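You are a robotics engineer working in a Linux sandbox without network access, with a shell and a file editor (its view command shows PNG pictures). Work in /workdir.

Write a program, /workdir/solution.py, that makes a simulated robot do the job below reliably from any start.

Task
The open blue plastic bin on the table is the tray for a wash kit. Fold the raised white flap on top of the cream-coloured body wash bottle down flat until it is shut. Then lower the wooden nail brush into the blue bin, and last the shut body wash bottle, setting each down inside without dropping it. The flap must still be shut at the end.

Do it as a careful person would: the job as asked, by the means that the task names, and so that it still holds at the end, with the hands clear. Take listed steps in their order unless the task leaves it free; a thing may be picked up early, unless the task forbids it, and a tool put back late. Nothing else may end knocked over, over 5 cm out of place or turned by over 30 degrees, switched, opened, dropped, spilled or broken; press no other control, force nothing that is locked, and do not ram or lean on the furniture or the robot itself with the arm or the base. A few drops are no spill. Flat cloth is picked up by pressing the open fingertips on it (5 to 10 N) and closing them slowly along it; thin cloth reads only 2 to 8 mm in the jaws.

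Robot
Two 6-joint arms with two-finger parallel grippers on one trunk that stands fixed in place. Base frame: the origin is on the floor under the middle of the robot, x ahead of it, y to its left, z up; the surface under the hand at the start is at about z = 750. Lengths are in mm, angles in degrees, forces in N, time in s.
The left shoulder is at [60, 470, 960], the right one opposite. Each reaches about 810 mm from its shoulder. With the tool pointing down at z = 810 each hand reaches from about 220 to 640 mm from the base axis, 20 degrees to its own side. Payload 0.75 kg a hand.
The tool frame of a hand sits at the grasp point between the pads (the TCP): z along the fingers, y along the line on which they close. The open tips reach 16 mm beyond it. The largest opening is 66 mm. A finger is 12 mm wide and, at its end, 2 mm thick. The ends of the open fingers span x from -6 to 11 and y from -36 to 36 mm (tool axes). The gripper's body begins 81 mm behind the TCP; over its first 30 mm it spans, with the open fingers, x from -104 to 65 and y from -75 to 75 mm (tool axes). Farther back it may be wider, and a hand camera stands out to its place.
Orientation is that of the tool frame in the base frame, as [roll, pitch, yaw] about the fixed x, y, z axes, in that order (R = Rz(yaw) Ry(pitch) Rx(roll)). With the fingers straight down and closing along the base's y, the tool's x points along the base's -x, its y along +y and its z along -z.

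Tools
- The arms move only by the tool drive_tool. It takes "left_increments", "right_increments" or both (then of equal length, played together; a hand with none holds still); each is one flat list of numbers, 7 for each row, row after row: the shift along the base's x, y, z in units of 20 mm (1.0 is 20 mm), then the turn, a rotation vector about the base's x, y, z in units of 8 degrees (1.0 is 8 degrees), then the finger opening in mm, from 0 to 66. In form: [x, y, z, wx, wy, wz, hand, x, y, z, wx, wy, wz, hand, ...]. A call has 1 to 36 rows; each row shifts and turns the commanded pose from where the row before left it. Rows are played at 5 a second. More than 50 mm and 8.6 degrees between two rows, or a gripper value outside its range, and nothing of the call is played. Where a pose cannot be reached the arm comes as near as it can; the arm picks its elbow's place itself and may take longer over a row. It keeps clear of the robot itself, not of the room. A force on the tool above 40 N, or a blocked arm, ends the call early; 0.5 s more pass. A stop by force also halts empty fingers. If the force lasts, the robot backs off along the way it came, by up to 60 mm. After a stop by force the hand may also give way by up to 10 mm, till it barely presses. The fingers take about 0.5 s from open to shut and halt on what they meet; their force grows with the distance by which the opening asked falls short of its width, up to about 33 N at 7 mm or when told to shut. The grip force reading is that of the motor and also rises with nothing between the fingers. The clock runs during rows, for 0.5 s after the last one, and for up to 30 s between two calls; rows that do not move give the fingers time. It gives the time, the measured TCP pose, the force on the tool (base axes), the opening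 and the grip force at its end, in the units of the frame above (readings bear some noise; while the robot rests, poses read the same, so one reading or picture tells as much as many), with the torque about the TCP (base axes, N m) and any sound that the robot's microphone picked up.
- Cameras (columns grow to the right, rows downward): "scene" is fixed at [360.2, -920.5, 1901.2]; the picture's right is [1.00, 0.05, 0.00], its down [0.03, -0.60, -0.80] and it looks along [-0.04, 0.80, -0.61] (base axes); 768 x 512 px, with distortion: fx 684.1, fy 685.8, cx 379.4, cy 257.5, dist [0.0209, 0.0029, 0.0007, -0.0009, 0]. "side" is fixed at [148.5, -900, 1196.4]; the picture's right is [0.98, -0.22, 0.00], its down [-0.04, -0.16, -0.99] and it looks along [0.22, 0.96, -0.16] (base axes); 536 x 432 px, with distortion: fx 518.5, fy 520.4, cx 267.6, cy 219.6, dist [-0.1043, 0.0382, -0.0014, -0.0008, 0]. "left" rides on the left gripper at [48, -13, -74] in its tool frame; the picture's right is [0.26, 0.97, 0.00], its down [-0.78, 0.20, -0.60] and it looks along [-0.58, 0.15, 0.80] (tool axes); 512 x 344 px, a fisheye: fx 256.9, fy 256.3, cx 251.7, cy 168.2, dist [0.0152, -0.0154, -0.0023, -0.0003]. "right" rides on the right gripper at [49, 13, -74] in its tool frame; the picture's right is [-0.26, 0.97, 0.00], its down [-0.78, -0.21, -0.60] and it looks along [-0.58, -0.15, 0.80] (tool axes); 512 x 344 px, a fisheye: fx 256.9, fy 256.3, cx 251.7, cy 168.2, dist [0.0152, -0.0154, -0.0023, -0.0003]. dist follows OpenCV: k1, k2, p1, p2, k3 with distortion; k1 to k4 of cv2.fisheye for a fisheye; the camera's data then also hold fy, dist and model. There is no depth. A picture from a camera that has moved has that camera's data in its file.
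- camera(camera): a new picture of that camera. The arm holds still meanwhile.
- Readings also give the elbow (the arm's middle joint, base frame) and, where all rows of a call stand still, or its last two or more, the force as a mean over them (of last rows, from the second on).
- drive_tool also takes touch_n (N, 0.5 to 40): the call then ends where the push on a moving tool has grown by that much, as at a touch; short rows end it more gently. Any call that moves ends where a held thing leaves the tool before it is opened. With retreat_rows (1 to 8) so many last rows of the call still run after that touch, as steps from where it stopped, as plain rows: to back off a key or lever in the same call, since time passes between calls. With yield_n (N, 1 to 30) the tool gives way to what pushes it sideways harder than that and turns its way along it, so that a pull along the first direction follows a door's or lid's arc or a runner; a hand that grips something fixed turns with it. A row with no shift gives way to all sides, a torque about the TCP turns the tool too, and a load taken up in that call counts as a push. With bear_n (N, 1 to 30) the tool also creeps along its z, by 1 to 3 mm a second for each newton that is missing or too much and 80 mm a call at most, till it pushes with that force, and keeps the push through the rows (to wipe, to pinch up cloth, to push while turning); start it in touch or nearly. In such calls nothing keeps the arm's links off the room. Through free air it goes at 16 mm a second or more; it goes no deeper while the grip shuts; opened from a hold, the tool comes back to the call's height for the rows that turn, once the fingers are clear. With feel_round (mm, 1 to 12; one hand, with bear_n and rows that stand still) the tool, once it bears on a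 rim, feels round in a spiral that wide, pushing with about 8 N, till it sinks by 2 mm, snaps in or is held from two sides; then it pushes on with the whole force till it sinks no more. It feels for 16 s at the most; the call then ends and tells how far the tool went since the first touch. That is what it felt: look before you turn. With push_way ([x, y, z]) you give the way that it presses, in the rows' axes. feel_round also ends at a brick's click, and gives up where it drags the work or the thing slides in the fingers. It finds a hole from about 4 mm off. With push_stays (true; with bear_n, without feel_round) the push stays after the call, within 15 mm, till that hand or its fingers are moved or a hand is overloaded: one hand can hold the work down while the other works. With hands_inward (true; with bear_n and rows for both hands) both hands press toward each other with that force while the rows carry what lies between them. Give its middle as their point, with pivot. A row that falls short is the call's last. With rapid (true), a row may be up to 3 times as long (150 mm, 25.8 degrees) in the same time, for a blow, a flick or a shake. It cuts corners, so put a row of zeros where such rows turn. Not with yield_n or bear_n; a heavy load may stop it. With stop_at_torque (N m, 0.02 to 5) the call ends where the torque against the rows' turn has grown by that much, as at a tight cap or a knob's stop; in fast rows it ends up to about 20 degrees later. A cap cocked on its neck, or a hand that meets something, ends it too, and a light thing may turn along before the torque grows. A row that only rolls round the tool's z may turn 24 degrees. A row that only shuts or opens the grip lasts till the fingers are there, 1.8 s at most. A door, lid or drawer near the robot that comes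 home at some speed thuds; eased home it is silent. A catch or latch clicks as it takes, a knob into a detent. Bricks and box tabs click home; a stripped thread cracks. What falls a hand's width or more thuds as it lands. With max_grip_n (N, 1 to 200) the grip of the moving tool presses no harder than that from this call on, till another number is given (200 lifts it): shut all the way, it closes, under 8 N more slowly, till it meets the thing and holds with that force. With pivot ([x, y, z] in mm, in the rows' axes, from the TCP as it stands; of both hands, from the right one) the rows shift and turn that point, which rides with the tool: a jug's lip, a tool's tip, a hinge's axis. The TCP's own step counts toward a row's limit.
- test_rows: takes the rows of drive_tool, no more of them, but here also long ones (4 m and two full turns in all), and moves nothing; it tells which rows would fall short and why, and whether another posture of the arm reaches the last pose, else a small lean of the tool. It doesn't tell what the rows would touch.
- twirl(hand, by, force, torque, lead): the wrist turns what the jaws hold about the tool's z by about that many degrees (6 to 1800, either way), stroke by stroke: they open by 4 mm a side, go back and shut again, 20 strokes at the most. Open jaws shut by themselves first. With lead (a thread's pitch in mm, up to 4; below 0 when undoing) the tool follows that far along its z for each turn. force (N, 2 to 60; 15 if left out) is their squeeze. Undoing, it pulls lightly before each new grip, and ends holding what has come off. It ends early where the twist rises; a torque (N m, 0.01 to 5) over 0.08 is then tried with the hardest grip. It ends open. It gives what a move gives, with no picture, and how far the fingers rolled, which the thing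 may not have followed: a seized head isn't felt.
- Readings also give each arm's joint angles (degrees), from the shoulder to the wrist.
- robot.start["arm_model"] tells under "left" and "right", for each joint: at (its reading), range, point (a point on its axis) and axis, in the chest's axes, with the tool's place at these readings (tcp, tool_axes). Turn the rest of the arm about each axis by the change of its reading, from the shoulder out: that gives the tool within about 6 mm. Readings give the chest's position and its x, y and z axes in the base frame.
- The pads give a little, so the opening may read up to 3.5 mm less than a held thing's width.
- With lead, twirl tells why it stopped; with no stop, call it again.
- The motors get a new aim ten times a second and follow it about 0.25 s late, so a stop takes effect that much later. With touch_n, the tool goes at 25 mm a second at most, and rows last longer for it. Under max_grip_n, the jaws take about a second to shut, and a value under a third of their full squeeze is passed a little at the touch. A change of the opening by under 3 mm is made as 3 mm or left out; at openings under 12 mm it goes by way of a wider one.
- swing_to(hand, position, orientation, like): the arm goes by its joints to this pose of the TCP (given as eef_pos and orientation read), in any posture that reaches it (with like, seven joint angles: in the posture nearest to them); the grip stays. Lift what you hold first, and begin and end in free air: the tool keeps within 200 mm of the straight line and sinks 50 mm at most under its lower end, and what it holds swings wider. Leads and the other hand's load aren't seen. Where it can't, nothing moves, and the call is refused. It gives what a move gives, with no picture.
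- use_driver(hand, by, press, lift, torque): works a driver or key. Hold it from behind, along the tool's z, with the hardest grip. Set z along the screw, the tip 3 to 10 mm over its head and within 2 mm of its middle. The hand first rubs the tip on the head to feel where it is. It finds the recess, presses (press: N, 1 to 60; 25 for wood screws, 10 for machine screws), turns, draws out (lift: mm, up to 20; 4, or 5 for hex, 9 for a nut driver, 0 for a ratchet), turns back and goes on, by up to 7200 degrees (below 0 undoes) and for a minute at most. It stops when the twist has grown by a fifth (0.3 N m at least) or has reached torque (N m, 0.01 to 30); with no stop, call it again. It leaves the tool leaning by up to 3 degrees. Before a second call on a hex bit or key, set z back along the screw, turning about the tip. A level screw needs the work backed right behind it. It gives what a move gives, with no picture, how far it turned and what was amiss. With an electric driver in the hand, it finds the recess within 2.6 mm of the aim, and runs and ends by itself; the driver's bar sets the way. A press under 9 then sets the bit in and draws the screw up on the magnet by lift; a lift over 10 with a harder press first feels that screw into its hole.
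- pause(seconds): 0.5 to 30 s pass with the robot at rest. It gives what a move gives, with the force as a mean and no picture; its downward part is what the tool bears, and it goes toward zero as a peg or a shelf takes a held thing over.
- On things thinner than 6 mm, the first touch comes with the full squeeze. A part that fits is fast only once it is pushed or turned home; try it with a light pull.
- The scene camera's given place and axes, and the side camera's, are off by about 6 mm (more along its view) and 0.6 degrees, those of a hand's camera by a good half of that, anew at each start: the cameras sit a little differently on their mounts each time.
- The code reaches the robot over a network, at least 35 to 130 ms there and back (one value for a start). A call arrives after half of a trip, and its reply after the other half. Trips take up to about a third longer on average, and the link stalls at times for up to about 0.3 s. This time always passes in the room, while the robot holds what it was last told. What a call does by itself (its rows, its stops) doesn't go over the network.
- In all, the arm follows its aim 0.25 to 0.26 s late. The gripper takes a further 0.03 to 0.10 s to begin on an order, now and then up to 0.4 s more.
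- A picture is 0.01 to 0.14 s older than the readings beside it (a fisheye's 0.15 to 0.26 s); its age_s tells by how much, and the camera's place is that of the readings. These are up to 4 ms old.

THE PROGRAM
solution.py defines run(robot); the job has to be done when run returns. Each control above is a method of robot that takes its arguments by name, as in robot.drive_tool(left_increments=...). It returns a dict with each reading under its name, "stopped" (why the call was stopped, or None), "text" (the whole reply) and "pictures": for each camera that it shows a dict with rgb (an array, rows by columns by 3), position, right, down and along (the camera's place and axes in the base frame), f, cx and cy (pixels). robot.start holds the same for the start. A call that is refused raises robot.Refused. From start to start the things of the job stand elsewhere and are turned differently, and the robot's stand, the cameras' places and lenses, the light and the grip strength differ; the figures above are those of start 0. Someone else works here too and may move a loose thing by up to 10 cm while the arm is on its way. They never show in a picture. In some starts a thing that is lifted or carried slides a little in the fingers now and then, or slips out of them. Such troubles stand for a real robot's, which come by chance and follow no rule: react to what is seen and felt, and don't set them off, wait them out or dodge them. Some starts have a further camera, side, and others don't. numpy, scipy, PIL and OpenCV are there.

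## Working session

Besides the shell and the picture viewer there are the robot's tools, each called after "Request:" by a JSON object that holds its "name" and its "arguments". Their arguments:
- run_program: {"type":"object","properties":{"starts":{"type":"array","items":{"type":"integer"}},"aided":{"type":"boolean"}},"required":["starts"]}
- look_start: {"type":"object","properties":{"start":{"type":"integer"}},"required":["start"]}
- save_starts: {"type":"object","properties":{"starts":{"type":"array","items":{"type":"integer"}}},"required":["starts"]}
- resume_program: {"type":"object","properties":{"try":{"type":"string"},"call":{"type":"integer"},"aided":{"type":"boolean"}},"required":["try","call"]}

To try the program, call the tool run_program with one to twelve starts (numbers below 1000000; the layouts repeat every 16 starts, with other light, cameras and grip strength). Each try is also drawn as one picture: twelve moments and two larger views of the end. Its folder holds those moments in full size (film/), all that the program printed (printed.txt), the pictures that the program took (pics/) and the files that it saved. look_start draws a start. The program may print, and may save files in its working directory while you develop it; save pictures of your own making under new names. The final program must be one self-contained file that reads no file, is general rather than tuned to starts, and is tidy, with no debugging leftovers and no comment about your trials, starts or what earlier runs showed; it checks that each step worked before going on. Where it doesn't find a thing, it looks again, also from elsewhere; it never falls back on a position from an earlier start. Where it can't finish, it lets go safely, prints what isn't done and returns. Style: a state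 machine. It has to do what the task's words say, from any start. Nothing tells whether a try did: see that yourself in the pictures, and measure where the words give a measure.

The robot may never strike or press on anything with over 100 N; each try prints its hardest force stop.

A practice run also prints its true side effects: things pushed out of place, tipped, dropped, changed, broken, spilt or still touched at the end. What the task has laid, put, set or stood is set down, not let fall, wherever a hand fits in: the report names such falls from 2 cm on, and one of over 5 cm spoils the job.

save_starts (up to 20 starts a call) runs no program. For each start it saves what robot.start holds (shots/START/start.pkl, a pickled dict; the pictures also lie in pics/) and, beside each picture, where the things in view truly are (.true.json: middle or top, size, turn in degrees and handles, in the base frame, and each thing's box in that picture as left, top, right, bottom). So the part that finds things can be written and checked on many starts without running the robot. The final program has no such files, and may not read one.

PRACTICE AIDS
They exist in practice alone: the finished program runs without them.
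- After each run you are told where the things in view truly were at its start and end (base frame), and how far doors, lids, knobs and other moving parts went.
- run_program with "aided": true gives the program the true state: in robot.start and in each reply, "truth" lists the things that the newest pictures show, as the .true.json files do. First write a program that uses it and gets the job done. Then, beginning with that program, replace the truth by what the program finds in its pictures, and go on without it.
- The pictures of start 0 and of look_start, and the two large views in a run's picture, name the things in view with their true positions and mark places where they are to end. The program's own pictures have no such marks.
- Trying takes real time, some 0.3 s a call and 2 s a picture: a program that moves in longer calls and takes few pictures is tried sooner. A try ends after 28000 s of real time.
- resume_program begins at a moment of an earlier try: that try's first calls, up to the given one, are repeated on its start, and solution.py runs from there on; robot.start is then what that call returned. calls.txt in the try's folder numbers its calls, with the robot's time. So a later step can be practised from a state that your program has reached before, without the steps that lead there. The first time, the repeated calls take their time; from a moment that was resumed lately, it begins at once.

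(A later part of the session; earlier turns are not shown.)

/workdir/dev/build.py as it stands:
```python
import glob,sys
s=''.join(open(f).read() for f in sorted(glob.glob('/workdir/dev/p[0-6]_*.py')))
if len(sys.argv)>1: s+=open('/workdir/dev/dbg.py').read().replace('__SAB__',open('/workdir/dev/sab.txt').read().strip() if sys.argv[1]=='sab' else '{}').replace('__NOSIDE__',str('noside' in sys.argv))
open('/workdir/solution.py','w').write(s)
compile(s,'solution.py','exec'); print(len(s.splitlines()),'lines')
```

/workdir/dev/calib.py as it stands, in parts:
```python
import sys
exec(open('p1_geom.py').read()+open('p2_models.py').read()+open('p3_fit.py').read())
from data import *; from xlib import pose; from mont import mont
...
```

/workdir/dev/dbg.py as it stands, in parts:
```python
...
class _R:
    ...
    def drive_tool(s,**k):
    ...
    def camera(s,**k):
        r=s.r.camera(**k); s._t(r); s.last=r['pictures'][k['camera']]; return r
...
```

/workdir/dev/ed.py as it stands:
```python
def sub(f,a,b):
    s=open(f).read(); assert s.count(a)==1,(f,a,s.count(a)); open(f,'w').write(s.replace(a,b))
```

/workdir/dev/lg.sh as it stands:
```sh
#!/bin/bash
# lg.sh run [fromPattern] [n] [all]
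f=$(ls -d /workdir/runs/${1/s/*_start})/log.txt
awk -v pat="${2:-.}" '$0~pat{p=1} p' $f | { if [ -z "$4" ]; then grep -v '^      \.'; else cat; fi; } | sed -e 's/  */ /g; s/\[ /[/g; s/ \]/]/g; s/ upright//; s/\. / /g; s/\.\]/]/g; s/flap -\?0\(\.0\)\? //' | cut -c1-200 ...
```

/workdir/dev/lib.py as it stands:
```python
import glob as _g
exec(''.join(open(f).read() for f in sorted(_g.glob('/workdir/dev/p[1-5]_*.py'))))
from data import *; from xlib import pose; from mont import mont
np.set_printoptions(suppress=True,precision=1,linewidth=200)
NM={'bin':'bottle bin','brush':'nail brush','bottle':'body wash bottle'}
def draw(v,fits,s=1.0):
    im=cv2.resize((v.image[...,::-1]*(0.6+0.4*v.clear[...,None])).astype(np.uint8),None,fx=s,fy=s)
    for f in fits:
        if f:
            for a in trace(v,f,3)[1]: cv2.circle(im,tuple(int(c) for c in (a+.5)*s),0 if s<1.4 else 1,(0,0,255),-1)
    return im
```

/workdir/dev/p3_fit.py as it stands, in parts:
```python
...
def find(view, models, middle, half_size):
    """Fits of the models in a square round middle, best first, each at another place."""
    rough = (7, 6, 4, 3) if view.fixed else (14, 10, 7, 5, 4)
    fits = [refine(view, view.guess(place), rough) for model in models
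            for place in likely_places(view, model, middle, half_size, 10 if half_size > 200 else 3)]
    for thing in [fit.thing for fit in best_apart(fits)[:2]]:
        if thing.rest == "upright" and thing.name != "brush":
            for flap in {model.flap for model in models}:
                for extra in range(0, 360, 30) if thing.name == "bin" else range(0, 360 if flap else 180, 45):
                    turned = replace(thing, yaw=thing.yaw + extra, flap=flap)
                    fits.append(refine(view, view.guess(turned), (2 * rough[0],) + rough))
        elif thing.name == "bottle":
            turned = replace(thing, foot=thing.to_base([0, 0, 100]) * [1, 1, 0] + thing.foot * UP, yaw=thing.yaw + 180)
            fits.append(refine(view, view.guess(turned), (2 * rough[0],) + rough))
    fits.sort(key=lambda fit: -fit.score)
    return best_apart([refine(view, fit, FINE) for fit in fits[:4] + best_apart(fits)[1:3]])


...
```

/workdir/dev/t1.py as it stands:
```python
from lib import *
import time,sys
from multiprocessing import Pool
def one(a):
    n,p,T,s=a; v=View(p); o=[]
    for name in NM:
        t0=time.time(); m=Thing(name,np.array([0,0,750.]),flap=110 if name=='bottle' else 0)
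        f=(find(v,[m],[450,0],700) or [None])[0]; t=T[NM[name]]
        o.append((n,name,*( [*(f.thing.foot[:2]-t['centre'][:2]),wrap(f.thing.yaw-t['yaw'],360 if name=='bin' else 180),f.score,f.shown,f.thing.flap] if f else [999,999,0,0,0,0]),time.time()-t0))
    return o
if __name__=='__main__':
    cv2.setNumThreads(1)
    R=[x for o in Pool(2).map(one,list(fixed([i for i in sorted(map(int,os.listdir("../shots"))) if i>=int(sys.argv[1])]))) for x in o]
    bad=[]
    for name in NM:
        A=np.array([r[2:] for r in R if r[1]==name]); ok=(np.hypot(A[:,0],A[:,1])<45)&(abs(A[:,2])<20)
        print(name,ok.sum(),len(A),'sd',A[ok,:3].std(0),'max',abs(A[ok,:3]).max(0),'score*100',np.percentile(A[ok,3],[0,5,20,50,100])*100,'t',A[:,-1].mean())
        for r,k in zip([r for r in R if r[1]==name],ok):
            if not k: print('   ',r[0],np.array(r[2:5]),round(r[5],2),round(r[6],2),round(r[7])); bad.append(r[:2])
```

```bash
cd /workdir/dev; python3 - <<'E'
from ed import sub
sub('p3_fit.py','10 if half_size > 200 else 3','30 if half_size > 200 else 3')
E
time timeout 575 python3 t1.py 1000
```

```text
bin 110 120 sd [8.  9.2 1.1] max [28.1 32.5  8. ] score*100 [30.6 45.4 54.9 58.6 68.7] t 2.032513890663783
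    1000side [ 83.6 -37.9 -90.3] 0.25 1.0 0
    1002scene [  12.1    3.4 -179.7] 0.3 1.0 0
    1009side [  -2.3    1.6 -179.2] 0.55 1.0 0
    1025scene [-70.8 -26.6  90.7] 0.29 1.0 0
    1030scene [ 24.7  20.4 179.8] 0.3 1.0 0
    1036side [  -8.4   11.5 -178.9] 0.53 1.0 0
    1037side [-25.    1.6 176.7] 0.62 1.0 0
    1038side [-123.9   -4.4  146.7] 0.3 0.63 0
    1046side [ 124.    -2.6 -119. ] 0.29 1.0 0
    1054side [  47.    -4.3 -102.9] 0.25 1.0 0
brush 116 120 sd [9.  8.3 0.9] max [40.2 28.8  7.2] score*100 [39.4 52.8 65.3 77.  88.4] t 0.24307146469751995
    1025scene [-31.   15.   20.8] 0.23 1.0 0
    1037side [-68.3  14.8   0.8] 0.69 1.0 0
    1041side [-37.9  26.8   1. ] 0.7 1.0 0
    1055side [ 40.5  -6.6 -29.1] 0.44 1.0 0
bottle 110 120 sd [9.  9.2 1.8] max [40.9 30.1  7.1] score*100 [34.9 51.8 62.5 70.8 87.5] t 2.237065621217092
    1000side [-175.8 -367.7   78.5] 0.34 1.0 108
    1017side [ 55.1 114.2  54.6] 0.38 1.0 111
    1025scene [  18.9 -445.4   47.1] 0.34 1.0 108
    1027scene [ 163.8 -263.5  -42.9] 0.29 1.0 97
    1029side [ 591.9 -453.4  -69.5] 0.3 1.0 118
    1035side [ 653.2 -374.1   17.7] 0.28 1.0 113
    1037side [-85.6  22.   -3.9] 0.66 1.0 113
    1046scene [ 631.4 -295.4  -78.2] 0.28 0.44 110
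    1051side [ 665.9 -357.3   17.9] 0.3 1.0 111
    1054side [ 706.9 -534.8   56. ] 0.29 1.0 117
real	4m33.368s
user	8m52.979s
sys	0m2.742s
```

```bash
cd /workdir/dev; python3 - <<'E'
from ed import sub
sub('p3_fit.py','30 if half_size > 200 else 3','10 if half_size > 200 else 3')
E
python3 build.py dbg noside
```

```text
1748 lines
```

Request:
{"name": "run_program", "arguments": {"starts": [1025,1027,1046,1054,1002,1017,1029,1035,1051,1055,1041,1036], "aided": true}}

```text
start 1025: the program ran to its end; ended at 250 s after 143 calls; force stops 0; side effects: none; picture: runs/024_start1025/film.png
truly, at the start (base frame, mm): body wash bottle flip lid middle [326.0, 111.0, 944.0], turned to 110.0 degrees (shut 0.0, open 150.0); nail brush middle [395.0, 136.0, 767.0], turned 131.0 degrees; bottle bin middle [327.0, 440.0, 812.0], turned 154.0 degrees; body wash bottle middle [296.0, 108.0, 838.0], turned -85.0 degrees; kitchen scale tare button middle [504.0, -465.0, 769.0], slid to -0.0 (shut 0.0, open 2.0); kitchen scale middle [590.0, -410.0, 759.0], turned -90.0 degrees; bottle cap middle [550.0, -230.0, 831.0], turned -85.0 degrees; medium travel bottle middle [550.0, -230.0, 793.0], turned -85.0 degrees; bottle cap middle [640.0, -235.0, 831.0], turned -95.0 degrees; medium travel bottle middle [640.0, -235.0, 793.0], turned -95.0 degrees; mixing cup middle [735.0, -345.0, 800.0], turned 0.0 degrees; white spray button middle [649.0, 546.0, 859.0], slid to -0.0 (shut 0.0, open 5.0); spray hood middle [649.0, 546.0, 856.0], turned -25.0 degrees
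truly, at the end (base frame, mm): body wash bottle flip lid middle [305.0, 389.0, 934.0], turned to -0.0 degrees (shut 0.0, open 150.0); nail brush middle [355.0, 464.0, 771.0], turned 159.0 degrees; bottle bin middle [327.0, 440.0, 812.0], turned 154.0 degrees; body wash bottle middle [305.0, 389.0, 842.0], turned -46.0 degrees; kitchen scale tare button middle [504.0, -465.0, 769.0], slid to -0.0 (shut 0.0, open 2.0); bottle cap middle [550.0, -230.0, 831.0], turned -85.0 degrees
truly, parts that move: body wash bottle flip lid turns from 0 (shut) to 150 (open) degrees: 110 at the start, -0 to 110 on the way, -0 at the end; kitchen scale tare button slides from 0 (shut) to 2 (open) mm: -0 at the start, -0 to -0 on the way, -0 at the end; white spray button slides from 0 (shut) to 5 (open) mm: -0 at the start, -0 to -0 on the way, -0 at the end; blue spray button slides from 0 (shut) to 5 (open) mm: -0 at the start, -0 to -0 on the way, -0 at the end
The flap is shut, and brush and bottle are in the bin.

start 1027: the program ran to its end; ended at 178 s after 106 calls; force stops 0; side effects: none; picture: runs/024_start1027/film.png
truly, at the start (base frame, mm): body wash bottle flip lid middle [357.0, 91.0, 944.0], turned to 110.0 degrees (shut 0.0, open 150.0); nail brush middle [520.0, 76.0, 767.0], turned 172.0 degrees; bottle bin middle [462.0, 305.0, 812.0], turned 172.0 degrees; body wash bottle middle [378.0, 70.0, 838.0], turned 45.0 degrees; jar lid middle [490.0, -93.0, 779.0], turned 0.0 degrees; white spray button middle [599.0, 496.0, 859.0], slid to -0.0 (shut 0.0, open 5.0); travel jar middle [490.0, -93.0, 766.0], turned 0.0 degrees; spray top middle [599.0, 496.0, 803.0], turned -25.0 degrees; bottle cap middle [500.0, -280.0,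 831.0], turned -85.0 degrees; blue spray button middle [661.0, 486.0, 874.0], slid to -0.0 (shut 0.0, open 5.0); spray top middle [661.0, 486.0, 811.0], turned 20.0 degrees; slim spray bottle middle [599.0, 496.0, 795.0], turned -25.0 degrees; medium travel bottle middle [500.0, -280.0, 793.0], turned -85.0 degrees
truly, at the end (base frame, mm): body wash bottle flip lid middle [475.0, 267.0, 934.0], turned to -0.0 degrees (shut 0.0, open 150.0); nail brush middle [472.0, 350.0, 771.0], turned -163.0 degrees; bottle bin middle [462.0, 305.0, 812.0], turned 173.0 degrees; body wash bottle middle [474.0, 267.0, 842.0], turned 78.0 degrees; bottle cap middle [500.0, -280.0, 831.0], turned -85.0 degrees; kitchen scale tare button middle [454.0, -515.0, 769.0], slid to -0.0 (shut 0.0, open 2.0); medium travel bottle middle [500.0, -280.0, 793.0], turned -85.0 degrees; white spray button middle [599.0, 496.0, 859.0], slid to -0.0 (shut 0.0, open 5.0); spray hood middle [599.0, 496.0, 856.0], turned -25.0 degrees; bottle cap middle [590.0, -285.0, 831.0], turned -95.0 degrees
truly, parts that move: body wash bottle flip lid turns from 0 (shut) to 150 (open) degrees: 110 at the start, -0 to 110 on the way, -0 at the end; white spray button slides from 0 (shut) to 5 (open) mm: -0 at the start, -0 to -0 on the way, -0 at the end; blue spray button slides from 0 (shut) to 5 (open) mm: -0 at the start, -0 to -0 on the way, -0 at the end; kitchen scale tare button slides from 0 (shut) to 2 (open) mm: -0 at the start, -0 to -0 on the way, -0 at the end; soap pump slides from 0 (shut) to 11 (open) mm: -0 at the start, -0 to -0 on the way, -0 at the end; pump swivel turns from 0 (shut) to 360 (open) degrees: 0 at the start, 0 to 0 on the way, 0 at the end
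The flap is shut, and brush and bottle are in the bin.

start 1046: the program ran to its end; ended at 177 s after 106 calls; force stops 0; side effects: none; picture: runs/024_start1046/film.png
truly, at the start (base frame, mm): body wash bottle flip lid middle [216.0, 194.0, 944.0], turned to 110.0 degrees (shut 0.0, open 150.0); nail brush middle [392.0, 66.0, 767.0], turned -44.0 degrees; bottle bin middle [327.0, 400.0, 812.0], turned -54.0 degrees; body wash bottle middle [235.0, 217.0, 838.0], turned 139.0 degrees; kitchen scale tare button middle [504.0, -465.0, 769.0], slid to -0.0 (shut 0.0, open 2.0); kitchen scale middle [590.0, -410.0, 759.0], turned -90.0 degrees; bottle cap middle [550.0, -230.0, 831.0], turned -85.0 degrees; medium travel bottle middle [550.0, -230.0, 793.0], turned -85.0 degrees; bottle cap middle [640.0, -235.0, 831.0], turned -95.0 degrees; medium travel bottle middle [640.0, -235.0, 793.0], turned -95.0 degrees; mixing cup middle [735.0, -345.0, 800.0], turned 0.0 degrees
truly, at the end (base frame, mm): body wash bottle flip lid middle [354.0, 441.0, 934.0], turned to -0.0 degrees (shut 0.0, open 150.0); nail brush middle [302.0, 371.0, 771.0], turned -53.0 degrees; bottle bin middle [327.0, 400.0, 812.0], turned -55.0 degrees; body wash bottle middle [354.0, 441.0, 842.0], turned -160.0 degrees; kitchen scale tare button middle [504.0, -465.0, 769.0], slid to -0.0 (shut 0.0, open 2.0); bottle cap middle [550.0, -230.0, 831.0], turned -85.0 degrees
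truly, parts that move: body wash bottle flip lid turns from 0 (shut) to 150 (open) degrees: 110 at the start, 0 to 110 on the way, -0 at the end; kitchen scale tare button slides from 0 (shut) to 2 (open) mm: -0 at the start, -0 to -0 on the way, -0 at the end; white spray button slides from 0 (shut) to 5 (open) mm: -0 at the start, -0 to -0 on the way, -0 at the end; blue spray button slides from 0 (shut) to 5 (open) mm: -0 at the start, -0 to -0 on the way, -0 at the end
The flap is shut, and brush and bottle are in the bin.

start 1054: the program ran to its end; ended at 255 s after 144 calls; force stops 0; side effects: none; picture: runs/024_start1054/film.png
truly, at the start (base frame, mm): body wash bottle flip lid middle [276.0, 140.0, 944.0], turned to 110.0 degrees (shut 0.0, open 150.0); nail brush middle [524.0, -30.0, 767.0], turned -3.0 degrees; bottle bin middle [329.0, 328.0, 812.0], turned 103.0 degrees; body wash bottle middle [306.0, 141.0, 838.0], turned 91.0 degrees; kitchen scale tare button middle [504.0, -515.0, 769.0], slid to -0.0 (shut 0.0, open 2.0); bottle cap middle [550.0, -280.0, 831.0], turned -85.0 degrees; kitchen scale middle [590.0, -460.0, 759.0], turned -90.0 degrees; medium travel bottle middle [550.0, -280.0, 793.0], turned -85.0 degrees; bottle cap middle [640.0, -285.0, 831.0], turned -95.0 degrees; medium travel bottle middle [640.0, -285.0, 793.0], turned -95.0 degrees; jar lid middle [477.0, -150.0, 779.0], turned 0.0 degrees; mixing cup middle [735.0, -395.0, 800.0], turned 0.0 degrees; white spray button middle [649.0, 496.0, 859.0], slid to -0.0 (shut 0.0, open 5.0); travel jar middle [477.0, -150.0, 766.0], turned 0.0 degrees; spray top middle [649.0, 496.0, 803.0], turned -25.0 degrees
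truly, at the end (base frame, mm): body wash bottle flip lid middle [293.0, 319.0, 934.0], turned to -0.0 degrees (shut 0.0, open 150.0); nail brush middle [371.0, 329.0, 771.0], turned -76.0 degrees; bottle bin middle [329.0, 328.0, 812.0], turned 103.0 degrees; body wash bottle middle [293.0, 319.0, 842.0], turned 111.0 degrees; bottle cap middle [550.0, -280.0, 831.0], turned -85.0 degrees; kitchen scale tare button middle [504.0, -515.0, 769.0], slid to -0.0 (shut 0.0, open 2.0)
truly, parts that move: body wash bottle flip lid turns from 0 (shut) to 150 (open) degrees: 110 at the start, 0 to 110 on the way, -0 at the end; kitchen scale tare button slides from 0 (shut) to 2 (open) mm: -0 at the start, -0 to -0 on the way, -0 at the end; white spray button slides from 0 (shut) to 5 (open) mm: -0 at the start, -0 to -0 on the way, -0 at the end; blue spray button slides from 0 (shut) to 5 (open) mm: -0 at the start, -0 to -0 on the way, -0 at the end
The flap is shut, and brush and bottle are in the bin.

start 1002: the program ran to its end; ended at 184 s after 104 calls; force stops 0; side effects: none; picture: runs/024_start1002/film.png
truly, at the start (base frame, mm): body wash bottle flip lid middle [292.0, 76.0, 944.0], turned to 110.0 degrees (shut 0.0, open 150.0); nail brush middle [512.0, 137.0, 767.0], turned 127.0 degrees; bottle bin middle [368.0, 418.0, 812.0], turned -45.0 degrees; body wash bottle middle [300.0, 105.0, 838.0], turned 165.0 degrees; kitchen scale tare button middle [554.0, -515.0, 769.0], slid to -0.0 (shut 0.0, open 2.0); bottle cap middle [600.0, -280.0, 831.0], turned -85.0 degrees; kitchen scale middle [640.0, -460.0, 759.0], turned -90.0 degrees; medium travel bottle middle [600.0, -280.0, 793.0], turned -85.0 degrees;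 bottle cap middle [690.0, -285.0, 831.0], turned -95.0 degrees; medium travel bottle middle [690.0, -285.0, 793.0], turned -95.0 degrees
truly, at the end (base frame, mm): body wash bottle flip lid middle [398.0, 438.0, 934.0], turned to -0.0 degrees (shut 0.0, open 150.0); nail brush middle [338.0, 379.0, 771.0], turned 137.0 degrees; bottle bin middle [368.0, 418.0, 812.0], turned -45.0 degrees; body wash bottle middle [398.0, 438.0, 842.0], turned -140.0 degrees; bottle cap middle [600.0, -280.0, 831.0], turned -85.0 degrees
truly, parts that move: body wash bottle flip lid turns from 0 (shut) to 150 (open) degrees: 110 at the start, -0 to 110 on the way, -0 at the end; kitchen scale tare button slides from 0 (shut) to 2 (open) mm: -0 at the start, -0 to -0 on the way, -0 at the end; white spray button slides from 0 (shut) to 5 (open) mm: -0 at the start, -0 to -0 on the way, -0 at the end; blue spray button slides from 0 (shut) to 5 (open) mm: -0 at the start, -0 to -0 on the way, -0 at the end
The flap is shut, and brush and bottle are in the bin.

start 1017: the program ran to its end; ended at 322 s after 169 calls; force stops 4, the hardest at 40 N; side effects: none; picture: runs/024_start1017/film.png
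truly, at the start (base frame, mm): body wash bottle flip lid middle [282.0, 32.0, 944.0], turned to 110.0 degrees (shut 0.0, open 150.0); nail brush middle [379.0, -293.0, 767.0], turned -5.0 degrees; bottle bin middle [629.0, 111.0, 812.0], turned 48.0 degrees; body wash bottle middle [254.0, 23.0, 838.0], turned -73.0 degrees; dosing cup middle [470.0, -513.0, 774.0], turned -115.0 degrees; sponge middle [333.0, -544.0, 766.0]; jar lid middle [270.0, -423.0, 779.0], turned -45.0 degrees; bottle cap middle [287.0, -502.0, 768.0], turned 91.0 degrees; bottle cap middle [216.0, -619.0, 831.0], turned -140.0 degrees; travel jar middle [270.0, -423.0, 766.0], turned -45.0 degrees; medium travel bottle middle [248.0, -502.0, 768.0], turned 91.0 degrees; medium travel bottle middle [216.0, -619.0, 793.0], turned -140.0 degrees; funnel middle [301.0, -682.0, 787.0], turned 65.0 degrees; khaki cloth middle [546.0, -722.0, 764.0], its own corners [[354.0, -718.0, 753.0], [455.0, -931.0, 753.0], [745.0, -737.0, 753.0], [651.0, -527.0, 753.0]], 52% lying open; mixing cup middle [205.0, -764.0, 800.0], turned -45.0 degrees
truly, at the end (base frame, mm): body wash bottle flip lid middle [581.0, 136.0, 934.0], turned to -0.0 degrees (shut 0.0, open 150.0); nail brush middle [648.0, 92.0, 771.0], turned 40.0 degrees; bottle bin middle [628.0, 112.0, 812.0], turned 48.0 degrees; body wash bottle middle [581.0, 136.0, 842.0], turned 25.0 degrees; jar lid middle [270.0, -423.0, 779.0], turned -45.0 degrees; travel jar middle [270.0, -423.0, 766.0], turned -45.0 degrees; bottle cap middle [216.0, -619.0, 831.0], turned -140.0 degrees; bottle cap middle [287.0, -502.0, 768.0], turned 91.0 degrees; medium travel bottle middle [248.0, -502.0, 768.0], turned 91.0 degrees; sponge middle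 [333.0, -544.0, 766.0]; medium travel bottle middle [216.0, -619.0, 793.0], turned -140.0 degrees; dosing cup middle [470.0, -513.0, 774.0], turned -115.0 degrees
truly, parts that move: body wash bottle flip lid turns from 0 (shut) to 150 (open) degrees: 110 at the start, -0 to 110 on the way, -0 at the end; white spray button slides from 0 (shut) to 5 (open) mm: -0 at the start, -0 to -0 on the way, -0 at the end; blue spray button slides from 0 (shut) to 5 (open) mm: -0 at the start, -0 to -0 on the way, -0 at the end
pick: the brush does not show from close by
The flap is shut, and brush and bottle are in the bin.

start 1029: the program ran to its end; ended at 176 s after 102 calls; force stops 0; side effects: none; picture: runs/024_start1029/film.png
truly, at the start (base frame, mm): body wash bottle flip lid middle [288.0, 153.0, 944.0], turned to 110.0 degrees (shut 0.0, open 150.0); nail brush middle [510.0, 203.0, 767.0], turned -148.0 degrees; bottle bin middle [549.0, 362.0, 812.0], turned -92.0 degrees; body wash bottle middle [307.0, 130.0, 838.0], turned 40.0 degrees; kitchen scale tare button middle [554.0, -515.0, 769.0], slid to -0.0 (shut 0.0, open 2.0); bottle cap middle [600.0, -280.0, 831.0], turned -85.0 degrees; kitchen scale middle [640.0, -460.0, 759.0], turned -90.0 degrees; medium travel bottle middle [600.0, -280.0, 793.0], turned -85.0 degrees; bottle cap middle [690.0, -285.0, 831.0], turned -95.0 degrees; medium travel bottle middle [690.0, -285.0, 793.0], turned -95.0 degrees
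truly, at the end (base frame, mm): body wash bottle flip lid middle [588.0, 360.0, 934.0], turned to -0.0 degrees (shut 0.0, open 150.0); nail brush middle [511.0, 360.0, 771.0], turned 92.0 degrees; bottle bin middle [549.0, 362.0, 812.0], turned -92.0 degrees; body wash bottle middle [588.0, 360.0, 842.0], turned 91.0 degrees; bottle cap middle [600.0, -280.0, 831.0], turned -85.0 degrees
truly, parts that move: body wash bottle flip lid turns from 0 (shut) to 150 (open) degrees: 110 at the start, 0 to 110 on the way, -0 at the end; kitchen scale tare button slides from 0 (shut) to 2 (open) mm: -0 at the start, -0 to -0 on the way, -0 at the end; white spray button slides from 0 (shut) to 5 (open) mm: -0 at the start, -0 to -0 on the way, -0 at the end; blue spray button slides from 0 (shut) to 5 (open) mm: -0 at the start, -0 to -0 on the way, -0 at the end; soap pump slides from 0 (shut) to 11 (open) mm: -0 at the start, -0 to -0 on the way, -0 at the end; pump swivel turns from 0 (shut) to 360 (open) degrees: 0 at the start, 0 to 0 on the way, 0 at the end
The flap is shut, and brush and bottle are in the bin.

start 1035: the program ran to its end; ended at 187 s after 108 calls; force stops 0; side effects: none; picture: runs/024_start1035/film.png
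truly, at the start (base frame, mm): body wash bottle flip lid middle [293.0, 90.0, 944.0], turned to 110.0 degrees (shut 0.0, open 150.0); nail brush middle [601.0, 165.0, 767.0], turned -110.0 degrees; bottle bin middle [418.0, 366.0, 812.0], turned 131.0 degrees; body wash bottle middle [273.0, 68.0, 838.0], turned -43.0 degrees; kitchen scale tare button middle [554.0, -465.0, 769.0], slid to -0.0 (shut 0.0, open 2.0); kitchen scale middle [640.0, -410.0, 759.0], turned -90.0 degrees; bottle cap middle [600.0, -230.0, 831.0], turned -85.0 degrees; medium travel bottle middle [600.0, -230.0, 793.0], turned -85.0 degrees; bottle cap middle [690.0, -235.0, 831.0], turned -95.0 degrees; white spray button middle [699.0, 546.0, 859.0], slid to -0.0 (shut 0.0, open 5.0); spray top middle [699.0, 546.0, 803.0], turned -25.0 degrees
truly, at the end (base frame, mm): body wash bottle flip lid middle [401.0, 349.0, 934.0], turned to 0.0 degrees (shut 0.0, open 150.0); nail brush middle [450.0, 397.0, 771.0], turned 133.0 degrees; bottle bin middle [418.0, 366.0, 812.0], turned 131.0 degrees; body wash bottle middle [401.0, 349.0, 842.0], turned 2.0 degrees
truly, parts that move: body wash bottle flip lid turns from 0 (shut) to 150 (open) degrees: 110 at the start, -0 to 110 on the way, 0 at the end; kitchen scale tare button slides from 0 (shut) to 2 (open) mm: -0 at the start, -0 to -0 on the way, -0 at the end; white spray button slides from 0 (shut) to 5 (open) mm: -0 at the start, -0 to -0 on the way, -0 at the end; blue spray button slides from 0 (shut) to 5 (open) mm: -0 at the start, -0 to -0 on the way, -0 at the end; pump swivel turns from 0 (shut) to 360 (open) degrees: 0 at the start, 0 to 0 on the way, 0 at the end; soap pump slides from 0 (shut) to 11 (open) mm: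 -0 at the start, -0 to -0 on the way, -0 at the end
The flap is shut, and brush and bottle are in the bin.

start 1051: the program ran to its end; ended at 176 s after 104 calls; force stops 0; side effects: none; picture: runs/024_start1051/film.png
truly, at the start (base frame, mm): body wash bottle flip lid middle [293.0, 90.0, 944.0], turned to 110.0 degrees (shut 0.0, open 150.0); nail brush middle [601.0, 165.0, 767.0], turned -110.0 degrees; bottle bin middle [418.0, 366.0, 812.0], turned 131.0 degrees; body wash bottle middle [273.0, 68.0, 838.0], turned -43.0 degrees; kitchen scale tare button middle [554.0, -465.0, 769.0], slid to -0.0 (shut 0.0, open 2.0); kitchen scale middle [640.0, -410.0, 759.0], turned -90.0 degrees; bottle cap middle [600.0, -230.0, 831.0], turned -85.0 degrees; medium travel bottle middle [600.0, -230.0, 793.0], turned -85.0 degrees; bottle cap middle [690.0, -235.0, 831.0], turned -95.0 degrees
truly, at the end (base frame, mm): body wash bottle flip lid middle [387.0, 335.0, 934.0], turned to -0.0 degrees (shut 0.0, open 150.0); nail brush middle [456.0, 393.0, 771.0], turned 142.0 degrees; bottle bin middle [418.0, 366.0, 812.0], turned 131.0 degrees; body wash bottle middle [387.0, 335.0, 842.0], turned 2.0 degrees
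truly, parts that move: body wash bottle flip lid turns from 0 (shut) to 150 (open) degrees: 110 at the start, 0 to 110 on the way, -0 at the end; kitchen scale tare button slides from 0 (shut) to 2 (open) mm: -0 at the start, -0 to -0 on the way, -0 at the end; white spray button slides from 0 (shut) to 5 (open) mm: -0 at the start, -0 to -0 on the way, -0 at the end; blue spray button slides from 0 (shut) to 5 (open) mm: -0 at the start, -0 to -0 on the way, -0 at the end
The flap is shut, and brush and bottle are in the bin.

start 1055: the program ran to its end; ended at 193 s after 111 calls; force stops 0; side effects: none; picture: runs/024_start1055/film.png
truly, at the start (base frame, mm): body wash bottle flip lid middle [273.0, 226.0, 944.0], turned to 110.0 degrees (shut 0.0, open 150.0); nail brush middle [570.0, 41.0, 767.0], turned -90.0 degrees; bottle bin middle [530.0, 438.0, 812.0], turned 83.0 degrees; body wash bottle middle [293.0, 248.0, 838.0], turned 138.0 degrees; kitchen scale tare button middle [554.0, -515.0, 769.0], slid to -0.0 (shut 0.0, open 2.0); bottle cap middle [600.0, -280.0, 831.0], turned -85.0 degrees; kitchen scale middle [640.0, -460.0, 759.0], turned -90.0 degrees; medium travel bottle middle [600.0, -280.0, 793.0], turned -85.0 degrees; bottle cap middle [690.0, -285.0, 831.0], turned -95.0 degrees; medium travel bottle middle [690.0, -285.0, 793.0], turned -95.0 degrees
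truly, at the end (base frame, mm): body wash bottle flip lid middle [489.0, 465.0, 934.0], turned to -0.0 degrees (shut 0.0, open 150.0); nail brush middle [563.0, 432.0, 771.0], turned -102.0 degrees; bottle bin middle [530.0, 438.0, 812.0], turned 83.0 degrees; body wash bottle middle [489.0, 464.0, 842.0], turned -174.0 degrees; bottle cap middle [600.0, -280.0, 831.0], turned -85.0 degrees
truly, parts that move: body wash bottle flip lid turns from 0 (shut) to 150 (open) degrees: 110 at the start, 0 to 110 on the way, -0 at the end; kitchen scale tare button slides from 0 (shut) to 2 (open) mm: -0 at the start, -0 to -0 on the way, -0 at the end; white spray button slides from 0 (shut) to 5 (open) mm: -0 at the start, -0 to -0 on the way, -0 at the end; blue spray button slides from 0 (shut) to 5 (open) mm: -0 at the start, -0 to -0 on the way, -0 at the end; soap pump slides from 0 (shut) to 11 (open) mm: -0 at the start, -0 to -0 on the way, -0 at the end; pump swivel turns from 0 (shut) to 360 (open) degrees: 0 at the start, 0 to 0 on the way, 0 at the end
The flap is shut, and brush and bottle are in the bin.

start 1041: the program ran to its end; ended at 187 s after 118 calls; force stops 0; side effects: none; picture: runs/024_start1041/film.png
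truly, at the start (base frame, mm): body wash bottle flip lid middle [326.0, 111.0, 944.0], turned to 110.0 degrees (shut 0.0, open 150.0); nail brush middle [395.0, 136.0, 767.0], turned 131.0 degrees; bottle bin middle [327.0, 440.0, 812.0], turned 154.0 degrees; body wash bottle middle [296.0, 108.0, 838.0], turned -85.0 degrees; kitchen scale tare button middle [504.0, -465.0, 769.0], slid to -0.0 (shut 0.0, open 2.0); kitchen scale middle [590.0, -410.0, 759.0], turned -90.0 degrees; bottle cap middle [550.0, -230.0, 831.0], turned -85.0 degrees; medium travel bottle middle [550.0, -230.0, 793.0], turned -85.0 degrees; bottle cap middle [640.0, -235.0, 831.0], turned -95.0 degrees; medium travel bottle middle [640.0, -235.0, 793.0], turned -95.0 degrees; mixing cup middle [735.0, -345.0, 800.0], turned 0.0 degrees
truly, at the end (base frame, mm): body wash bottle flip lid middle [305.0, 388.0, 934.0], turned to -0.0 degrees (shut 0.0, open 150.0); nail brush middle [332.0, 457.0, 771.0], turned 154.0 degrees; bottle bin middle [327.0, 440.0, 812.0], turned 154.0 degrees; body wash bottle middle [305.0, 389.0, 842.0], turned -40.0 degrees; kitchen scale tare button middle [504.0, -465.0, 769.0], slid to -0.0 (shut 0.0, open 2.0); bottle cap middle [550.0, -230.0, 831.0], turned -85.0 degrees
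truly, parts that move: body wash bottle flip lid turns from 0 (shut) to 150 (open) degrees: 110 at the start, -0 to 110 on the way, -0 at the end; kitchen scale tare button slides from 0 (shut) to 2 (open) mm: -0 at the start, -0 to -0 on the way, -0 at the end; white spray button slides from 0 (shut) to 5 (open) mm: -0 at the start, -0 to -0 on the way, -0 at the end; blue spray button slides from 0 (shut) to 5 (open) mm: -0 at the start, -0 to -0 on the way, -0 at the end
pick: the brush is not as it was
The flap is shut, and brush and bottle are in the bin.

start 1036: the program ran to its end; ended at 207 s after 116 calls; force stops 0; side effects: none; picture: runs/024_start1036/film.png
truly, at the start (base frame, mm): body wash bottle flip lid middle [367.0, -113.0, 944.0], turned to 110.0 degrees (shut 0.0, open 150.0); nail brush middle [553.0, -304.0, 767.0], turned 163.0 degrees; bottle bin middle [558.0, -8.0, 812.0], turned 100.0 degrees; body wash bottle middle [349.0, -89.0, 838.0], turned -144.0 degrees; jar lid middle [352.0, -423.0, 779.0], turned -45.0 degrees; travel jar middle [352.0, -423.0, 766.0], turned -45.0 degrees; bottle cap middle [332.0, -587.0, 831.0], turned -130.0 degrees; medium travel bottle middle [332.0, -587.0, 793.0], turned -130.0 degrees
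truly, at the end (base frame, mm): body wash bottle flip lid middle [504.0, -22.0, 934.0], turned to -0.0 degrees (shut 0.0, open 150.0); nail brush middle [583.0, -3.0, 771.0], turned -103.0 degrees; bottle bin middle [558.0, -8.0, 812.0], turned 100.0 degrees; body wash bottle middle [505.0, -22.0, 842.0], turned -74.0 degrees; bottle cap middle [332.0, -587.0, 831.0], turned -130.0 degrees; jar lid middle [352.0, -423.0, 779.0], turned -45.0 degrees; travel jar middle [352.0, -423.0, 766.0], turned -45.0 degrees; medium travel bottle middle [332.0, -587.0, 793.0], turned -130.0 degrees; bottle cap middle [392.0, -654.0, 831.0], turned -140.0 degrees; medium travel bottle middle [392.0, -654.0, 793.0], turned -140.0 degrees
truly, parts that move: body wash bottle flip lid turns from 0 (shut) to 150 (open) degrees: 110 at the start, -0 to 110 on the way, -0 at the end; white spray button slides from 0 (shut) to 5 (open) mm: -0 at the start, -0 to -0 on the way, -0 at the end; blue spray button slides from 0 (shut) to 5 (open) mm: -0 at the start, -0 to -0 on the way, -0 at the end
The flap is shut, and brush and bottle are in the bin.
```

```bash
cd /workdir/dev; python3 chk.py 024 | cut -c1-220
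```

```text
== 024_start1002 END 183.8 104 real 264
   held brush: dist 17..[17,17] tilt max 26.0 last 0.0
   held bottle: dist 84..[82,84] tilt max 5.0 last 0.0 ax max 4.3 last 0.0
   low: SEA#0 bottle 0.51
== 024_start1017 END 322.1 169 real 425
   held brush: dist 20..[19,21] tilt max 5.0 last 3.0
   PICK !! moved nail brush [398.0, 5.0, 767.0] -> [350.0, -24.0, 767.0] yaw -87.0 -86.0 tilt 0
   PICK !! moved nail brush [350.0, -24.0, 767.0] -> [357.0, -31.0, 771.0] yaw -86.0 -86.0 tilt 22
   PICK !! moved nail brush [357.0, -31.0, 771.0] -> [354.0, -33.0, 767.0] yaw -86.0 -62.0 tilt 77
   PICK !! moved nail brush [354.0, -33.0, 767.0] -> [344.0, -37.0, 767.0] yaw -62.0 -57.0 tilt 77
   PICK  ** SETBACK Setback('the brush does not show from close by')
   PICK  .104 t213 l n3 d[ -1. -6.9 -18.5] at [360.8 -68.8 774.7] F [ 8. -14. 2.] w 65.9 flap -0.0 rerr 1.3 s575 STOP row 3 (left hand): the force on the tool passed its limit at 40 N (the readings
   PICK  .107 t217 l n3 d[ -1.1 2.5 -10.6] at [357.1 -73. 774.4] F [ 14. -21. 4.] w 65.9 flap -0.0 rerr 0.7 s577 STOP row 3 (left hand): the force on the tool passed its limit at 40 N (the readings
   PICK  .110 t221 l n3 d[ -1.1 0.2 -10.1] at [357.6 -73.1 774.7] F [ 14. -22. 4.] w 65.9 flap -0.0 rerr 1.1 s577 STOP row 3 (left hand): the force on the tool passed its limit at 40 N (the readings
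   PICK !! moved nail brush [344.0, -37.0, 767.0] -> [346.0, -35.0, 771.0] yaw -57.0 -57.0 tilt 101
   SET_DOWN !! moved nail brush [645.0, 99.0, 778.0] -> [649.0, 91.0, 771.0] yaw 40.0 39.0 tilt 78
   held brush: dist 30..[15,31] tilt max 118.0 last 118.0
   INSPECT  .137 t264 l n13 d[-174.9 9. -9.4] at [ 616.4 122.7 1009.4] F [-18. 12. -7.] w 65.9 flap -0.0 rerr 70.1 s591 STOP row 3 (left hand): the force on the tool passed its limit at 40 N (the readings
   held bottle: dist 81..[81,88] tilt max 7.0 last 1.0 ax max 7.4 last 1.7
   low: PIC#14 brush 0.04, SEA#15 brush 0.45, PLA#21 bin 0.42, PLA#22 bin 0.53
== 024_start1025 END 249.5 143 real 362
   held brush: dist 25..[20,26] tilt max 12.0 last 0.0
   held bottle: dist 87..[83,87] tilt max 6.0 last 1.0 ax max 6.1 last 0.0
   low: SEA#0 bottle 0.23, SEA#1 bottle 0.21, SEA#2 bottle 0.22, SEA#3 bottle 0.19, SEA#4 bottle 0.47, SEA#5 bottle 0.22, SEA#6 bottle 0.33, SEA#7 bottle 0.24, SEA#8 bottle 0.15, INS#31 bottle 0.53
== 024_start1027 END 177.6 106 real 248
   held brush: dist 15..[14,20] tilt max 12.0 last 6.0
   held bottle: dist 82..[82,84] tilt max 1.0 last 1.0 ax max 1.3 last 1.3
   low: SEA#0 bottle 0.31
== 024_start1029 END 175.5 102 real 248
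   held brush: dist 24..[24,27] tilt max 22.0 last 0.0
   held bottle: dist 81..[81,82] tilt max 2.0 last 1.0 ax max 1.9 last 0.6
== 024_start1035 END 186.9 108 real 266
   held brush: dist 22..[22,24] tilt max 16.0 last 8.0
   SET_DOWN !! moved body wash bottle [385.0, 344.0, 842.0] -> [399.0, 348.0, 842.0] yaw 1.0 1.0 tilt 1
   held bottle: dist 82..[80,82] tilt max 3.0 last 1.0 ax max 2.8 last 0.8
== 024_start1036 END 207.2 116 real 298
   SET_DOWN !! moved nail brush [578.0, -1.0, 776.0] -> [586.0, -3.0, 771.0] yaw -106.0 -104.0 tilt 0
   held brush: dist 22..[12,22] tilt max 48.0 last 30.0
   held bottle: dist 83..[78,83] tilt max 8.0 last 0.0 ax max 8.0 last 0.0
== 024_start1041 END 186.9 118 real 272
   PICK !! moved nail brush [395.0, 136.0, 767.0] -> [384.0, 89.0, 767.0] yaw 131.0 131.0 tilt 0
   PICK !! moved nail brush [384.0, 89.0, 767.0] -> [379.0, 68.0, 767.0] yaw 131.0 130.0 tilt 0
   PICK  ** SETBACK Setback('the brush is not as it was')
   held brush: dist 26..[23,27] tilt max 18.0 last 0.0
   SET_DOWN !! moved body wash bottle [293.0, 398.0, 842.0] -> [302.0, 390.0, 842.0] yaw -35.0 -39.0 tilt 0
   held bottle: dist 84..[80,84] tilt max 8.0 last 1.0 ax max 8.3 last 0.8
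   low: PIC#9 brush 0.52
== 024_start1046 END 177.3 106 real 247
   held brush: dist 24..[21,25] tilt max 28.0 last 0.0
   held bottle: dist 80..[80,82] tilt max 3.0 last 0.0 ax max 3.1 last 0.0
== 024_start1051 END 175.9 104 real 268
   held brush: dist 20..[19,21] tilt max 19.0 last 12.0
   held bottle: dist 82..[80,82] tilt max 3.0 last 1.0 ax max 2.5 last 0.6
== 024_start1054 END 255.4 144 real 368
   held brush: dist 16..[14,16] tilt max 8.0 last 4.0
   held brush: dist 23..[21,23] tilt max 19.0 last 1.0
   SET_DOWN !! moved body wash bottle [294.0, 311.0, 842.0] -> [293.0, 319.0, 842.0] yaw 108.0 111.0 tilt 0
   held bottle: dist 81..[79,81] tilt max 7.0 last 0.0 ax max 6.8 last 0.0
   low: PLA#22 bin 0.31
== 024_start1055 END 193.1 111 real 288
   SET_DOWN !! moved nail brush [569.0, 431.0, 774.0] -> [563.0, 432.0, 771.0] yaw -102.0 -102.0 tilt 0
   held brush: dist 23..[23,27] tilt max 21.0 last 14.0
   held bottle: dist 80..[80,82] tilt max 4.0 last 0.0 ax max 4.4 last 0.6
```

```bash
cd /workdir/dev; ./lg.sh 024s1017 'PICK brush call [789]' 52 a | cut -c1-175; echo; grep -B12 -A4 'moved body' ../runs/024_start1035/log.txt | tail -22 | sed -e 's/  */ /g; s/\[ /[/g; s/\. / /g' | cut -c1-175
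```

```text
PICK brush call 72 t 130
 .73 t134 r n19 d[-100.2 -367 88.2] at [280.4 -399.4 1134.3] F [11 4 6] w 65.9 rerr 2.4 s445
 transfer left bin [621.2 101.8 750] 48 [130.2 7.2 2.6 1.1] [9.1 -27.8 34.5 26.2 7.3] cost [0.3] [16.1]
 .75 t152 l n17 d[93.7 -348.1 -121.6] at [371.7 54.6 1002.9] F [-14 17 -5] w 65.9 rerr 2.9 s540
 see#12 brush z1002 s0.98 sh1.00 [392 -9.3 750] yaw 94 lean [1.4 3.1 0.1] rise 0.1 err [-6 -14.3] 0.8
 .77 t155 l n3 d[-0 4.5 29.7] at [373.3 54.5 1015.6] F [10 -14 2] w 65.9 rerr 0.7 s543
 .78 t156 l n5 d[-0.7 -28.6 -19.6] at [371.3 29.3 1015] F [-16 23 -10] w 65.9 rerr 0.5 s560
 .79 t160 l n14 d[15.4 -19 -175.2] at [386.2 7.7 843.7] F [4 -5 6] w 65.9 rerr 0.2 s533
 see#13 brush z844 s0.87 sh1.00 [391.4 -4.4 750] yaw 93 lean [2 2.8 0.1] rise -2.1 err [-6.6 -9.4] 0.4
 !! moved nail brush [398.0, 5.0, 767.0] -> [350.0, -24.0, 767.0] yaw -87.0 -86.0 tilt 0
 .81 t161 l n5 d[5.1 -16.3 -35.3] at [388.6 -2.7 803.6] F [-13 20 3] w 65.9 rerr 0.3 s540
 !! moved nail brush [350.0, -24.0, 767.0] -> [357.0, -31.0, 771.0] yaw -86.0 -86.0 tilt 22
 .82 t163 l n3 d[2.9 -5.1 -19.9] at [401.1 -10.1 801.3] F [-6 13 12] w 65.1 rerr 2.4 s544
 !! moved nail brush [357.0, -31.0, 771.0] -> [354.0, -33.0, 767.0] yaw -86.0 -62.0 tilt 77
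 .83 t164 l n3 d[-11 2.4 -18.2] at [392 -11.4 786.4] F [-8 18 16] w 65.1 rerr 0.9 s545
 !! moved nail brush [354.0, -33.0, 767.0] -> [344.0, -37.0, 767.0] yaw -62.0 -57.0 tilt 77
 .84 t165 l n3 d[-1.7 7.2 -6.8] at [385.5 -5.3 767.9] F [2 0 8] w 65.5 rerr 1.8 s543
 .85 t166 l n4 d[12.7 -12.6 42.3] at [386.3 -7 771.4] F [-3 2 -8] w 65.9 rerr 1.6 s545
 .86 t167 l n3 d[3.1 0.5 8.1] at [390.6 -10 784.3] F [9 -13 -8] w 65.9 rerr 0.2 s544
 see#14 brush z782 s0.04 sh0.57 [358.8 -65.2 750] yaw 80 lean [2.1 3 0.1] rise -2.1 err [14.8 -28.2] -42.7
 ** SETBACK Setback('the brush does not show from close by')
RECOVER brush call 87 t 167
 .88 t172 l n19 d[-24.9 37.7 235.7] at [372.1 19.4 1023.6] F [4 -6 -5] w 65.9 rerr 0.8 s569
SEARCH brush call 88 t 172
 .89 t174 l n6 d[-24.8 32.4 -11.7] at [350.2 52.5 1016.7] F [16 -22 7] w 65.9 rerr 0.9 s547
 see#15 brush z1015 s0.45 sh0.94 on its side [337.5 -44.1 750] yaw 124 lean [2.2 2.9 0.1] rise -2.2 err [-6.5 -7.1] 0.9
 .91 t177 l n9 d[-22 -42 14] at [328 12.3 1026.8] F [0 2 -7] w 65.9 rerr 1.8 s547
 see#16 brush z1025 s0.68 sh1.00 on its side [338.1 -51.4 750] yaw 125 lean [1.4 3.8 0.1] rise -0.3 err [-5.9 -14.4] 2.0
PICK brush call 92 t 177
 .93 t183 l n18 d[-47 389.7 86.5] at [283 399.7 1138.2] F [12 -4 9] w 65.9 rerr 1.6 s436
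 transfer left bin [621.2 101.8 750] 48 [199 9.7 14.7 -15.2] [9.4 -22.7 31.3 25.5 8.1] cost [7.3] [17]
 .95 t200 l n20 d[8.5 -435.1 -130.4] at [286.9 -29.6 1002.1] F [-9 18 -4] w 65.9 rerr 3.1 s540
 see#17 brush z1002 s0.83 sh0.98 on its side [342.9 -49 750] yaw 123 lean [1.8 2.8 0.1] rise 3.7 err [-1.1 -12] 0.3
 .97 t203 l n4 d[-0.1 3.9 29.3] at [288.8 -30.1 1013] F [-1 4 -10] w 65.9 rerr 0.6 s545
 .98 t204 l n5 d[41.1 24.4 -21] at [325.5 -4.2 1011.1] F [-16 22 -9] w 65.9 rerr 0.9 s559
 .99 t208 l n15 d[18.3 -21.4 -180.4] at [345.7 -25.4 837.1] F [3 -5 6] w 65.9 rerr 0.3 s537
 see#18 brush z841 s0.71 sh1.00 on its side [346.2 -55.6 750] yaw 125 lean [1.9 3 0.1] rise 12.6 err [2.2 -18.6] 1.5
 .101 t210 l n3 d[3.4 -13.2 -6.5] at [348.5 -35.3 824.5] F [-14 23 1] w 65.9 rerr 0.7 s546
 see#19 brush z837 s0.73 sh1.00 on its side [348.1 -58.6 750] yaw 125 lean [2.1 2.9 0.1] rise 15.6 err [4.1 -21.6] 1.6
 .103 t212 l n8 d[10.3 -28.3 -41] at [358 -63.7 782.1] F [-16 27 3] w 65.9 rerr 0.4 s571
 .104 t213 l n3 d[-1 -6.9 -18.5] at [360.8 -68.8 774.7] F [8 -14 2] w 65.9 rerr 1.3 s575 STOP row 3 (left hand): the force on the tool passed its limit at 40 N (the readings
 .105 t215 l n4 d[-6.4 -2.7 -10.1] at [357 -72.5 775] F [-1 3 4] w 65.9 rerr 1.3 s575
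 .106 t216 l n3 d[0.6 3.2 -11.3] at [357.2 -72.7 774.3] F [-2 5 15] w 65.5 rerr 1.0 s575
 .107 t217 l n3 d[-1.1 2.5 -10.6] at [357.1 -73 774.4] F [14 -21 4] w 65.9 rerr 0.7 s577 STOP row 3 (left hand): the force on the tool passed its limit at 40 N (the readings
 .108 t219 l n4 d[-4.5 4.4 -14.6] at [357.2 -72.8 774.6] F [0 -1 9] w 65.9 rerr 1.3 s575
 .109 t220 l n3 d[1.5 1.9 -7.8] at [356.8 -72.6 774.2] F [-15 24 12] w 65.5 rerr 0.9 s576
 .110 t221 l n3 d[-1.1 0.2 -10.1] at [357.6 -73.1 774.7] F [14 -22 4] w 65.9 rerr 1.1 s577 STOP row 3 (left hand): the force on the tool passed its limit at 40 N (the readings
 .111 t223 l n4 d[-1.4 7.1 -14.9] at [357 -72.6 774.3] F [5 -11 8] w 65.5 rerr 1.0 s575
 see#20 brush z790 s0.70 sh0.76 on its side [344.8 -50.8 750] yaw 124 lean [1.6 2.6 0.1] rise 4.8 err [0.8 -13.8] 1.4
 .113 t224 l n5 d[-1.3 2.4 25.5] at [352.9 -63.7 774.6] F [16 -28 -4] w 65.9 rerr 0.6 s568
 !! moved nail brush [344.0, -37.0, 767.0] -> [346.0, -35.0, 771.0] yaw -57.0 -57.0 tilt 101
 .114 t226 l n2 d[0 0 0] at [353.4 -62.9 775] F [6 -10 -0] w 32.9 rerr 0.5 s568

 .92 t164 l n3 d[3.9 -5.7 0.5] at [379.4 343.7 971.3] F [-13 6 -8.] w 37.5 flap -0.0 held [0.6 0.3 -80.3] tilt 1 z 803.0 ax [-0.6 0 ] rerr 0.6 s401
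 .93 t165 l n3 d[0.9 2.6 -25.1] at [383.2 344.1 951.9] F [0 -1 5.] w 37.5 flap -0.0 held [0.8 -0.1 -79.9] tilt 1 z 783.0 ax [-0.6 0 ] rerr 0.5 s392
 .94 t166 l n2 d[0 0 -4.] at [383.2 343.8 947.7] F [2 -1 4.] w 37.5 flap -0.0 held [0.8 0.2 -79.7] tilt 1 z 779.0 ax [-0.6 0 ] rerr 0.6 s390
 .95 t167 l n2 d[0 0.2 -4 ] at [383.6 343.9 943.1] F [1 -2 5.] w 37.5 flap -0.0 held [1.4 0.1 -80.1] tilt 1 z 775.0 ax [-1.2 0 ] rerr 0.6 s388
 .96 t168 l n2 d[-0.2 0.1 -4 ] at [383.9 344.8 939.4] F [-1 1 3.] w 37.5 flap -0.0 held [1.1 1.2 -80.4] tilt 1 z 771.0 ax [-1.2 -0.6] rerr 0.6 s387
 .97 t169 l n2 d[-0.3 -0.3 -4 ] at [383.1 344.4 936.1] F [2 0 5.] w 37.5 flap -0.0 held [0.9 0.6 -80.1] tilt 1 z 768.0 ax [-0.6 0 ] rerr 0.7 s384
 .98 t170 l n2 d[0 -0.1 -4 ] at [383.2 344 932.2] F [2 0 6.] w 37.5 flap -0.0 held [0.8 1 -80.2] tilt 1 z 764.0 ax [-0.6 -0.6] rerr 0.7 s383
 .99 t171 l n2 d[0 0.1 -4 ] at [383.2 343.8 927.9] F [2 0 5.] w 37.5 flap -0.0 held [1.8 1.2 -79.9] tilt 1 z 759.0 ax [-1.2 -0.6] rerr 0.7 s381
 .100 t172 l n2 d[0 0.2 -4 ] at [383.3 343.6 923.8] F [3 -0 5.] w 37.5 flap -0.0 held [0.7 1.4 -79.8] tilt 1 z 755.0 ax [-0.6 -0.6] rerr 0.7 s379
 .101 t173 l n2 d[-0.1 0.2 -4 ] at [384.2 343.3 921.7] F [5 -2 12.] w 37.2 flap -0.0 held [0.8 1.7 -79.7] tilt 1 z 754.0 ax [-0.6 -0.6] rerr 0.8 s378
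 .102 t174 l n2 d[-0.5 0.4 -4 ] at [384.4 343.2 921.5] F [9 -4 23.] w 37.0 flap -0.0 held [0.6 0.8 -79.5] tilt 1 z 754.0 ax [-0.6 -0.6] rerr 1.0 s378
 .103 t175 l n2 d[0 0 5.7] at [384.2 343.2 921.6] F [2 0 8.] w 37.0 flap -0.0 held [0.8 0.8 -79.6] tilt 1 z 754.0 ax [-0.6 -0.6] rerr 1.0 s377
 !! moved body wash bottle [385.0, 344.0, 842.0] -> [399.0, 348.0, 842.0] yaw 1.0 1.0 tilt 1
 .104 t177 l n2 d[0 0 0.] at [384.2 343 921.8] F [3 -1 0.] w 66.0 flap -0.0 rerr 0.9 s378
 .105 t180 l n10 d[0.6 -1.6 108.9] at [382.9 344.4 1015.4] F [0 -0 -10.] w 66.0 flap 0.0 rerr 1.2 s430
INSPECT None call 105 t 180
 .106 t183 l n10 d[-84.9 -87.8 57.5] at [299.4 254.3 1072.8] F [0 1 -9.] w 66.0 flap 0.0 rerr 1.9 s464
```

```bash
cd /workdir/dev; cat > ../solution.py <<'E'
import numpy as np
def run(robot):
    def show(r,tag):
        T={t['name']:t for t in r.get('truth',[])}; b=T.get('body wash bottle'); l=T.get('body wash bottle flip lid')
        print(tag,r['left_eef_pos'],r['left_orientation'],r['left_gripper_width'],r['left_wrist_force'],b and (b['centre'],b['tilt'],b['yaw']),l and l['centre'])
    show(robot.start,'start')
    import pickle
    P=[robot.camera(camera='left')['pictures']['left']['rgb'],robot.camera(camera='side')['pictures']['side']['rgb']]
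    for w in (34,38,42,46,50,55,60,66):
        show(robot.drive_tool(left_increments=[0,0,0,0,0,0,w]),w)
E
```

```text
(no output)
```

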